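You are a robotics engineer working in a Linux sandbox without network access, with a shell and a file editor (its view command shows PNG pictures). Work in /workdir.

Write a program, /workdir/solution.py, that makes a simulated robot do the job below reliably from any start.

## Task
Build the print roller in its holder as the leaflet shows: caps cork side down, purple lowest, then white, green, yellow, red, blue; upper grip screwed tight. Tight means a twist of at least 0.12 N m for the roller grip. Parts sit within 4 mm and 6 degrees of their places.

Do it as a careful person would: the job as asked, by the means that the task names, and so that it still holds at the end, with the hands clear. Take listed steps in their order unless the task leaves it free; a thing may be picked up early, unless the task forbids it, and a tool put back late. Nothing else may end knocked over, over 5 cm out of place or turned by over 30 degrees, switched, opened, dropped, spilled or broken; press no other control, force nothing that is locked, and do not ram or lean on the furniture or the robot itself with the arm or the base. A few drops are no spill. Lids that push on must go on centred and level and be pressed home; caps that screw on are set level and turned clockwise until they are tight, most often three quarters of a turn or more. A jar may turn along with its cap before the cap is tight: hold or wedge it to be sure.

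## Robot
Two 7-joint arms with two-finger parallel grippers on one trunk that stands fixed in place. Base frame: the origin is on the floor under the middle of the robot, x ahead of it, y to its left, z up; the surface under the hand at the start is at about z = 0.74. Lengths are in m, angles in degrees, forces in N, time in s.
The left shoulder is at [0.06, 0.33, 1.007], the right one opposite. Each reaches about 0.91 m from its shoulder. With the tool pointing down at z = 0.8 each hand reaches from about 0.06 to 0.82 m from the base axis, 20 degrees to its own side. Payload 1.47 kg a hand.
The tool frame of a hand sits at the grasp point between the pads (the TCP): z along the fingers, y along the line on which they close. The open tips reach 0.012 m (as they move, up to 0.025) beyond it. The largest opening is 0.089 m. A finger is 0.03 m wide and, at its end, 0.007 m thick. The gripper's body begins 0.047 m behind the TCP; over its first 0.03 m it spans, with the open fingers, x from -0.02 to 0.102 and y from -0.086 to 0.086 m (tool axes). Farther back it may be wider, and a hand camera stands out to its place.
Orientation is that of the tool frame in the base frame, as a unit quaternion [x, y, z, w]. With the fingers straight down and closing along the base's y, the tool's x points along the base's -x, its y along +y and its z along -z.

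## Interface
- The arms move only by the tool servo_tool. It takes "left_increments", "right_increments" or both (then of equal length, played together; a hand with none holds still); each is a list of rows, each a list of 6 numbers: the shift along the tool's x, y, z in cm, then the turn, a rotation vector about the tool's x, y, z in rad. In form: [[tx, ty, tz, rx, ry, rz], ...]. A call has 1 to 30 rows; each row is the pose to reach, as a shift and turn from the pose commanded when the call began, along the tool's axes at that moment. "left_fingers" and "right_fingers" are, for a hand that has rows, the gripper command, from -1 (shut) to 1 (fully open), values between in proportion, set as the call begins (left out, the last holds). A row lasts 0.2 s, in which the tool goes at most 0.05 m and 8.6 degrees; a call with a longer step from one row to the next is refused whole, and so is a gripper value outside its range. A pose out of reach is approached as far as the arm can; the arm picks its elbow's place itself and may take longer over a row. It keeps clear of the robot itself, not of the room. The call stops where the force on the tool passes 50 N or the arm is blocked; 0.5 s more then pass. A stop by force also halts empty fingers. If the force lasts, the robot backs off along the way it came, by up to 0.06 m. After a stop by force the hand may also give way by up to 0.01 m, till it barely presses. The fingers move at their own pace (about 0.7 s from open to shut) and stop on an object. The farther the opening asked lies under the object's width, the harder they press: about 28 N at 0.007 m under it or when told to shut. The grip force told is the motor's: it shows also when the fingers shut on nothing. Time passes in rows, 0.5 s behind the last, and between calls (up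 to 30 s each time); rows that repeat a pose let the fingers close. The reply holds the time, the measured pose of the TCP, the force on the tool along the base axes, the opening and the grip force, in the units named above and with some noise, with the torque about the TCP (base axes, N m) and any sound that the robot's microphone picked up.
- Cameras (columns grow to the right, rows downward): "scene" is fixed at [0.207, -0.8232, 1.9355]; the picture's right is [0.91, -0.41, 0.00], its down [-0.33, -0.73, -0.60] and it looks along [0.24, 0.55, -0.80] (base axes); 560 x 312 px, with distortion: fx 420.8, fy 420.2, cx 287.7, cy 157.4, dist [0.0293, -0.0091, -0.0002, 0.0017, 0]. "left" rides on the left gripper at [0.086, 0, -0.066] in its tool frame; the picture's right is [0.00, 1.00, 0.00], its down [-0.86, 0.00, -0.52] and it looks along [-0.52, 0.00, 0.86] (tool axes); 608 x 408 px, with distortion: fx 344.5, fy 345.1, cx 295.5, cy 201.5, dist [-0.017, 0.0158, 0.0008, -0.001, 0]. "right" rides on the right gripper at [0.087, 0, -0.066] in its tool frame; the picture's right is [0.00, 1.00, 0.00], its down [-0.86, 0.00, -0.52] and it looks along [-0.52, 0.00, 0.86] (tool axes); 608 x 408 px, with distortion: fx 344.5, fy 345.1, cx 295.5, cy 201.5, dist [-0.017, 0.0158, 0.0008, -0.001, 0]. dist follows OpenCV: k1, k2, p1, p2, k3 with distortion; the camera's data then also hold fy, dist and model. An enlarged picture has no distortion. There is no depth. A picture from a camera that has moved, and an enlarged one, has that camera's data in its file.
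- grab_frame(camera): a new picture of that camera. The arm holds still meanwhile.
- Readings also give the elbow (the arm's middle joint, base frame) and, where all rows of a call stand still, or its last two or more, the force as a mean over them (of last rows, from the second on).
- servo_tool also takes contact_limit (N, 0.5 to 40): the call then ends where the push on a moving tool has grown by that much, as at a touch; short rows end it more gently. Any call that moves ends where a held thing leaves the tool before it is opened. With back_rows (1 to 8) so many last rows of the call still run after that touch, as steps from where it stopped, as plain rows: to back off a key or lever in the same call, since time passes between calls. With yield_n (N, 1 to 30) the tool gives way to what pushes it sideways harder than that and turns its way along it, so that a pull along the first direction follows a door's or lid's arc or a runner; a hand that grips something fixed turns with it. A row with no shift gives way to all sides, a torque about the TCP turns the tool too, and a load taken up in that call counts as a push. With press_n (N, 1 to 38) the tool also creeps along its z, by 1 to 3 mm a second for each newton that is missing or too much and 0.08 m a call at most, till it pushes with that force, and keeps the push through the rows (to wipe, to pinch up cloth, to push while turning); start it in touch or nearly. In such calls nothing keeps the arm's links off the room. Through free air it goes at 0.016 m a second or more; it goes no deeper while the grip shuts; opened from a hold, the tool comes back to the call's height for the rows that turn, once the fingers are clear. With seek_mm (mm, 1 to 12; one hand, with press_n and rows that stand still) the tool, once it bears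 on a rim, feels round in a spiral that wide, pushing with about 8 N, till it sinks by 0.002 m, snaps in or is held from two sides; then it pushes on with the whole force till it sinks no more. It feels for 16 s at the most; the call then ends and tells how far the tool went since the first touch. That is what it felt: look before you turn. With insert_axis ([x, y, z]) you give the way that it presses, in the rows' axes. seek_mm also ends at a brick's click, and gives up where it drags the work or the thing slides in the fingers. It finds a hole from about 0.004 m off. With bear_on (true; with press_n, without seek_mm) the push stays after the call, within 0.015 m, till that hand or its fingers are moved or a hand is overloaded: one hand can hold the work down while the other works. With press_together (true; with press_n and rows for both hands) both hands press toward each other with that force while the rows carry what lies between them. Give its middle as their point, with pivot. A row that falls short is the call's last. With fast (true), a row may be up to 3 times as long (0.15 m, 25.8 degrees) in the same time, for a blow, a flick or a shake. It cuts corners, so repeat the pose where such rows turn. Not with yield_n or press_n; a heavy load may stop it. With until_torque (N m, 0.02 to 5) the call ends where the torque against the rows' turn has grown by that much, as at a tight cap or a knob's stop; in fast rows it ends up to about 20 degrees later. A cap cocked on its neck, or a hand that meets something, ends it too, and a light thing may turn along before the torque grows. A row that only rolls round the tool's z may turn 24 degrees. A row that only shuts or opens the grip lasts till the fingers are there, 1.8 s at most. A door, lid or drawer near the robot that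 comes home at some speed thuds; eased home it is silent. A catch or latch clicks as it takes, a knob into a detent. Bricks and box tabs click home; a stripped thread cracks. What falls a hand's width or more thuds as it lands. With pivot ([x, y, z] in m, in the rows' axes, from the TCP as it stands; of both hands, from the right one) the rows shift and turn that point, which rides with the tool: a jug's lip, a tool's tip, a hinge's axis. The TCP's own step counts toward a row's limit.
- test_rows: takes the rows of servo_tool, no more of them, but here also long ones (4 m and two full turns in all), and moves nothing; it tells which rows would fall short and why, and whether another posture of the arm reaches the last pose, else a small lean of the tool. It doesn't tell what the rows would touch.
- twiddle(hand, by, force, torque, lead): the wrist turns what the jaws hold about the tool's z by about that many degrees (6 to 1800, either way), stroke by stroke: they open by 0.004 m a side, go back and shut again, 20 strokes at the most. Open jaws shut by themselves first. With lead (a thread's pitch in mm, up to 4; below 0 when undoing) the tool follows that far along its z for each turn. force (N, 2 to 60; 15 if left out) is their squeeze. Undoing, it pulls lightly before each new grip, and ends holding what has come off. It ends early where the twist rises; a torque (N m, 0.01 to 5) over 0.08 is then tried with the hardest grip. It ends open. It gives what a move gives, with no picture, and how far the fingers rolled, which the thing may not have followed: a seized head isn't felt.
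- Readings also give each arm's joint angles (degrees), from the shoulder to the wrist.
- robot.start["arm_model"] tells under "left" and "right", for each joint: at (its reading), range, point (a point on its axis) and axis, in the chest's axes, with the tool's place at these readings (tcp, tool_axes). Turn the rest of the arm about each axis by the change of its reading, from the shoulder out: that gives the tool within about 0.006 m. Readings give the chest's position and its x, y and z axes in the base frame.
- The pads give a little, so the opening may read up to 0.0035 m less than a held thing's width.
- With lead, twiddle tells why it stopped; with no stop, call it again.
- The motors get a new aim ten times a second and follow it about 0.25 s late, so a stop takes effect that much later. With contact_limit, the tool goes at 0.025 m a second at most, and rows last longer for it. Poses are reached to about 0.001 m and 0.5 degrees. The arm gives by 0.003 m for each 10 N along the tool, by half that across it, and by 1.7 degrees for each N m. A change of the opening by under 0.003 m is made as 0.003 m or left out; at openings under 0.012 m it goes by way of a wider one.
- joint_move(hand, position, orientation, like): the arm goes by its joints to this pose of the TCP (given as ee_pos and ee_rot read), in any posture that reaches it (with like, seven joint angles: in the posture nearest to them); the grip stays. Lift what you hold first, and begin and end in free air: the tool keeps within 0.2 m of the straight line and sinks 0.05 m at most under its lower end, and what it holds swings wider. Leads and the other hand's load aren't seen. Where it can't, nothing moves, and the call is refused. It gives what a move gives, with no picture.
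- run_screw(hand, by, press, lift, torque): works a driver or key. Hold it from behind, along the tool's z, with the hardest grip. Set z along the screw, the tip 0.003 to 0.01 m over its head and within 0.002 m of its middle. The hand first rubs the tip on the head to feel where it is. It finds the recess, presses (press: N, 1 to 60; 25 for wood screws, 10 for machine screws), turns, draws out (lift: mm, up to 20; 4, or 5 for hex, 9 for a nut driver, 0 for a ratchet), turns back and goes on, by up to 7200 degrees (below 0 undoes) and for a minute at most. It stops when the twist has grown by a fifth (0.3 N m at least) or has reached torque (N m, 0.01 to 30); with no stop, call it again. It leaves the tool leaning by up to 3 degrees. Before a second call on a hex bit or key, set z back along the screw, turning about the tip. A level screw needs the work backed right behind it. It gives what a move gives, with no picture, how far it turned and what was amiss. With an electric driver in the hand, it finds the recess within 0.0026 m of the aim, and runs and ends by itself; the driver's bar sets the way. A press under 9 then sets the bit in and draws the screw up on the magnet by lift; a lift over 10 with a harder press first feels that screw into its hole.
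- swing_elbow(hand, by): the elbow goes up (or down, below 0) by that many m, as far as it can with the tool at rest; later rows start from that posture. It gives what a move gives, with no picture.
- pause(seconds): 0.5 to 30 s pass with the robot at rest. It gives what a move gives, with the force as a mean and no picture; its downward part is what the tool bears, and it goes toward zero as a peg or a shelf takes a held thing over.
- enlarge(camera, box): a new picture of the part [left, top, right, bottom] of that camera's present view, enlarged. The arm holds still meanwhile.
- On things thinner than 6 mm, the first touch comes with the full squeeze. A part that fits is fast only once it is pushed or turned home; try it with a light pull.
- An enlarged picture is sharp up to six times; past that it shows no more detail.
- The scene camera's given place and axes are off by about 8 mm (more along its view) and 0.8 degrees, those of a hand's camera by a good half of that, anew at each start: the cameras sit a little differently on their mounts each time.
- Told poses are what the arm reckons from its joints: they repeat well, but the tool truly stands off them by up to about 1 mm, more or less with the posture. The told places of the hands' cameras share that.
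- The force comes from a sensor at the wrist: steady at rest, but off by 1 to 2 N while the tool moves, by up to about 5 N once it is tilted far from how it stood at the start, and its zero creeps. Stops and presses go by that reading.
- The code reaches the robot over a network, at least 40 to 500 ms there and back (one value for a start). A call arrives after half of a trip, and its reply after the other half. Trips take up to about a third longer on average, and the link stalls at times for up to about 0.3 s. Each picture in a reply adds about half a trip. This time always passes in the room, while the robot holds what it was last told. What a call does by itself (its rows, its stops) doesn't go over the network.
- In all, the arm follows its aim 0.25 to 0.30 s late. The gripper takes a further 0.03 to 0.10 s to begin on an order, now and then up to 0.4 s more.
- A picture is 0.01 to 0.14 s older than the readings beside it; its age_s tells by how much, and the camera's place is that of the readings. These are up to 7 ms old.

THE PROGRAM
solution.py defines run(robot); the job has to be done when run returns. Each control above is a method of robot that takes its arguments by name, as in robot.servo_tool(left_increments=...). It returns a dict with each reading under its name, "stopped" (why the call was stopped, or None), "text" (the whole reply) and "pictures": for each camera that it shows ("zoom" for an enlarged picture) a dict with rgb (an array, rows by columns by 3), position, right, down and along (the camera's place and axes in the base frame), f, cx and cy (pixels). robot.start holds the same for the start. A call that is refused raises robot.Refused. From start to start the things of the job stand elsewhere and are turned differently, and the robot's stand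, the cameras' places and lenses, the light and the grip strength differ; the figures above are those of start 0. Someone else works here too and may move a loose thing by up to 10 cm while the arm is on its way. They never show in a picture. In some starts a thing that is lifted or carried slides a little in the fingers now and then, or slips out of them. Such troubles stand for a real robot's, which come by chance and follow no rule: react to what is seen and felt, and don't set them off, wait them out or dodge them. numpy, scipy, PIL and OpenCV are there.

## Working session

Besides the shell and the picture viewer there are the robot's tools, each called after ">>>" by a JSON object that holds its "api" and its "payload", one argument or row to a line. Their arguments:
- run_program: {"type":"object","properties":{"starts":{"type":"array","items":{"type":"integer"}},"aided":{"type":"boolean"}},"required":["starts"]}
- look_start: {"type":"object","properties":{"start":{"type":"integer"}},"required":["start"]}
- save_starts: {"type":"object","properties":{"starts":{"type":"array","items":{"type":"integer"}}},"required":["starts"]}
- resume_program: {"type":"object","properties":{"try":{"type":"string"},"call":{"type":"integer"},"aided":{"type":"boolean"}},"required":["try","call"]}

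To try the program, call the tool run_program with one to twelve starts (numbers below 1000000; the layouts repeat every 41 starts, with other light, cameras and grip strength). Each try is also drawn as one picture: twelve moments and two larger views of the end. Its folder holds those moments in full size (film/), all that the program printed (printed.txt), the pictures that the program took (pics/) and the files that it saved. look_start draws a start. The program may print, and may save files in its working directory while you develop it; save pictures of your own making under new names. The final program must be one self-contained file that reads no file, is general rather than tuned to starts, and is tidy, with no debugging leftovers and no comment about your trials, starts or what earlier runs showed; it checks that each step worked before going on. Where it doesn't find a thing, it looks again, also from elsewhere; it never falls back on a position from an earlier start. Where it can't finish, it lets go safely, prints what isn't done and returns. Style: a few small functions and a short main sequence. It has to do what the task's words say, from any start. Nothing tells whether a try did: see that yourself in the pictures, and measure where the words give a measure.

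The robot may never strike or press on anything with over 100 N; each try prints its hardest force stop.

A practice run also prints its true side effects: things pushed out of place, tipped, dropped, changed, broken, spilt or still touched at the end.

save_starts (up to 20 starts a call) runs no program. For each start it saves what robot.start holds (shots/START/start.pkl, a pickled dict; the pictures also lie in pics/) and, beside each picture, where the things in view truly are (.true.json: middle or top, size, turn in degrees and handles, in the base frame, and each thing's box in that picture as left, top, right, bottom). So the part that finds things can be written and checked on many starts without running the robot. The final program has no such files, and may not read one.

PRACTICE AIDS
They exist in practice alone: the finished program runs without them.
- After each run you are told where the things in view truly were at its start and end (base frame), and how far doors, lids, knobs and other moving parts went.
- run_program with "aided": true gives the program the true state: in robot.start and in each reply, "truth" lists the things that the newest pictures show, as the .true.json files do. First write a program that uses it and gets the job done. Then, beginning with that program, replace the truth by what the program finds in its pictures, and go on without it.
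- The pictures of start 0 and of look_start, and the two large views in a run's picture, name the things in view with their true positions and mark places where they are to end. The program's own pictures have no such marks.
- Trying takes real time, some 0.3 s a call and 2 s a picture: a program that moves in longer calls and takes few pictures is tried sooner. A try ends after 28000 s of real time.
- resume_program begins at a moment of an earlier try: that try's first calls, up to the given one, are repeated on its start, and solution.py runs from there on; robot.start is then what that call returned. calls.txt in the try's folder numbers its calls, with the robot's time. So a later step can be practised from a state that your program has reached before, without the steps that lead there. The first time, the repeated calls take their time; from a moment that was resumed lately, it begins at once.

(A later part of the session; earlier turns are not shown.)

View /workdir/runs/050_start115/film.png

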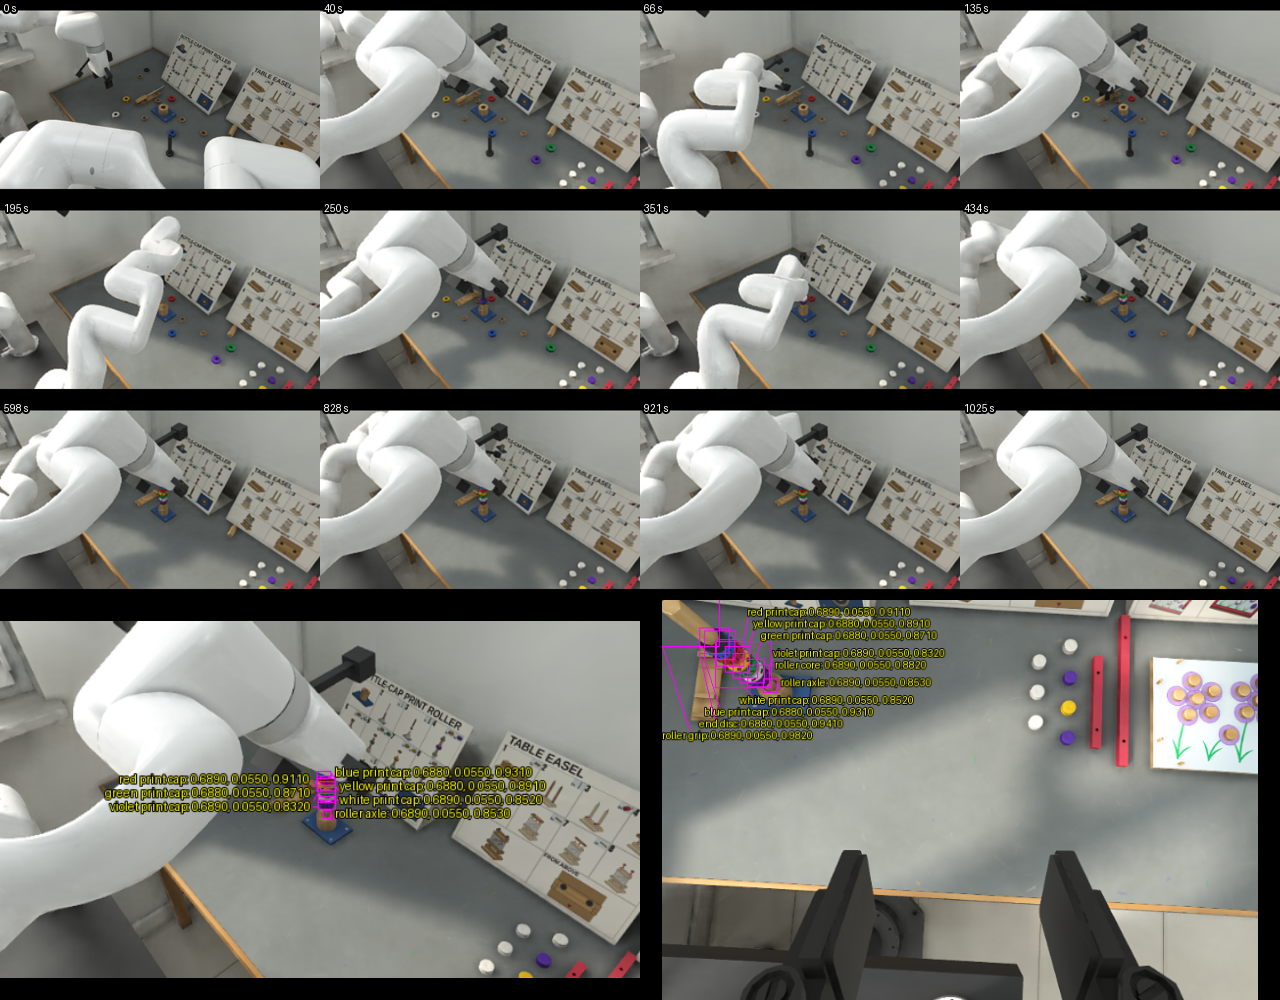

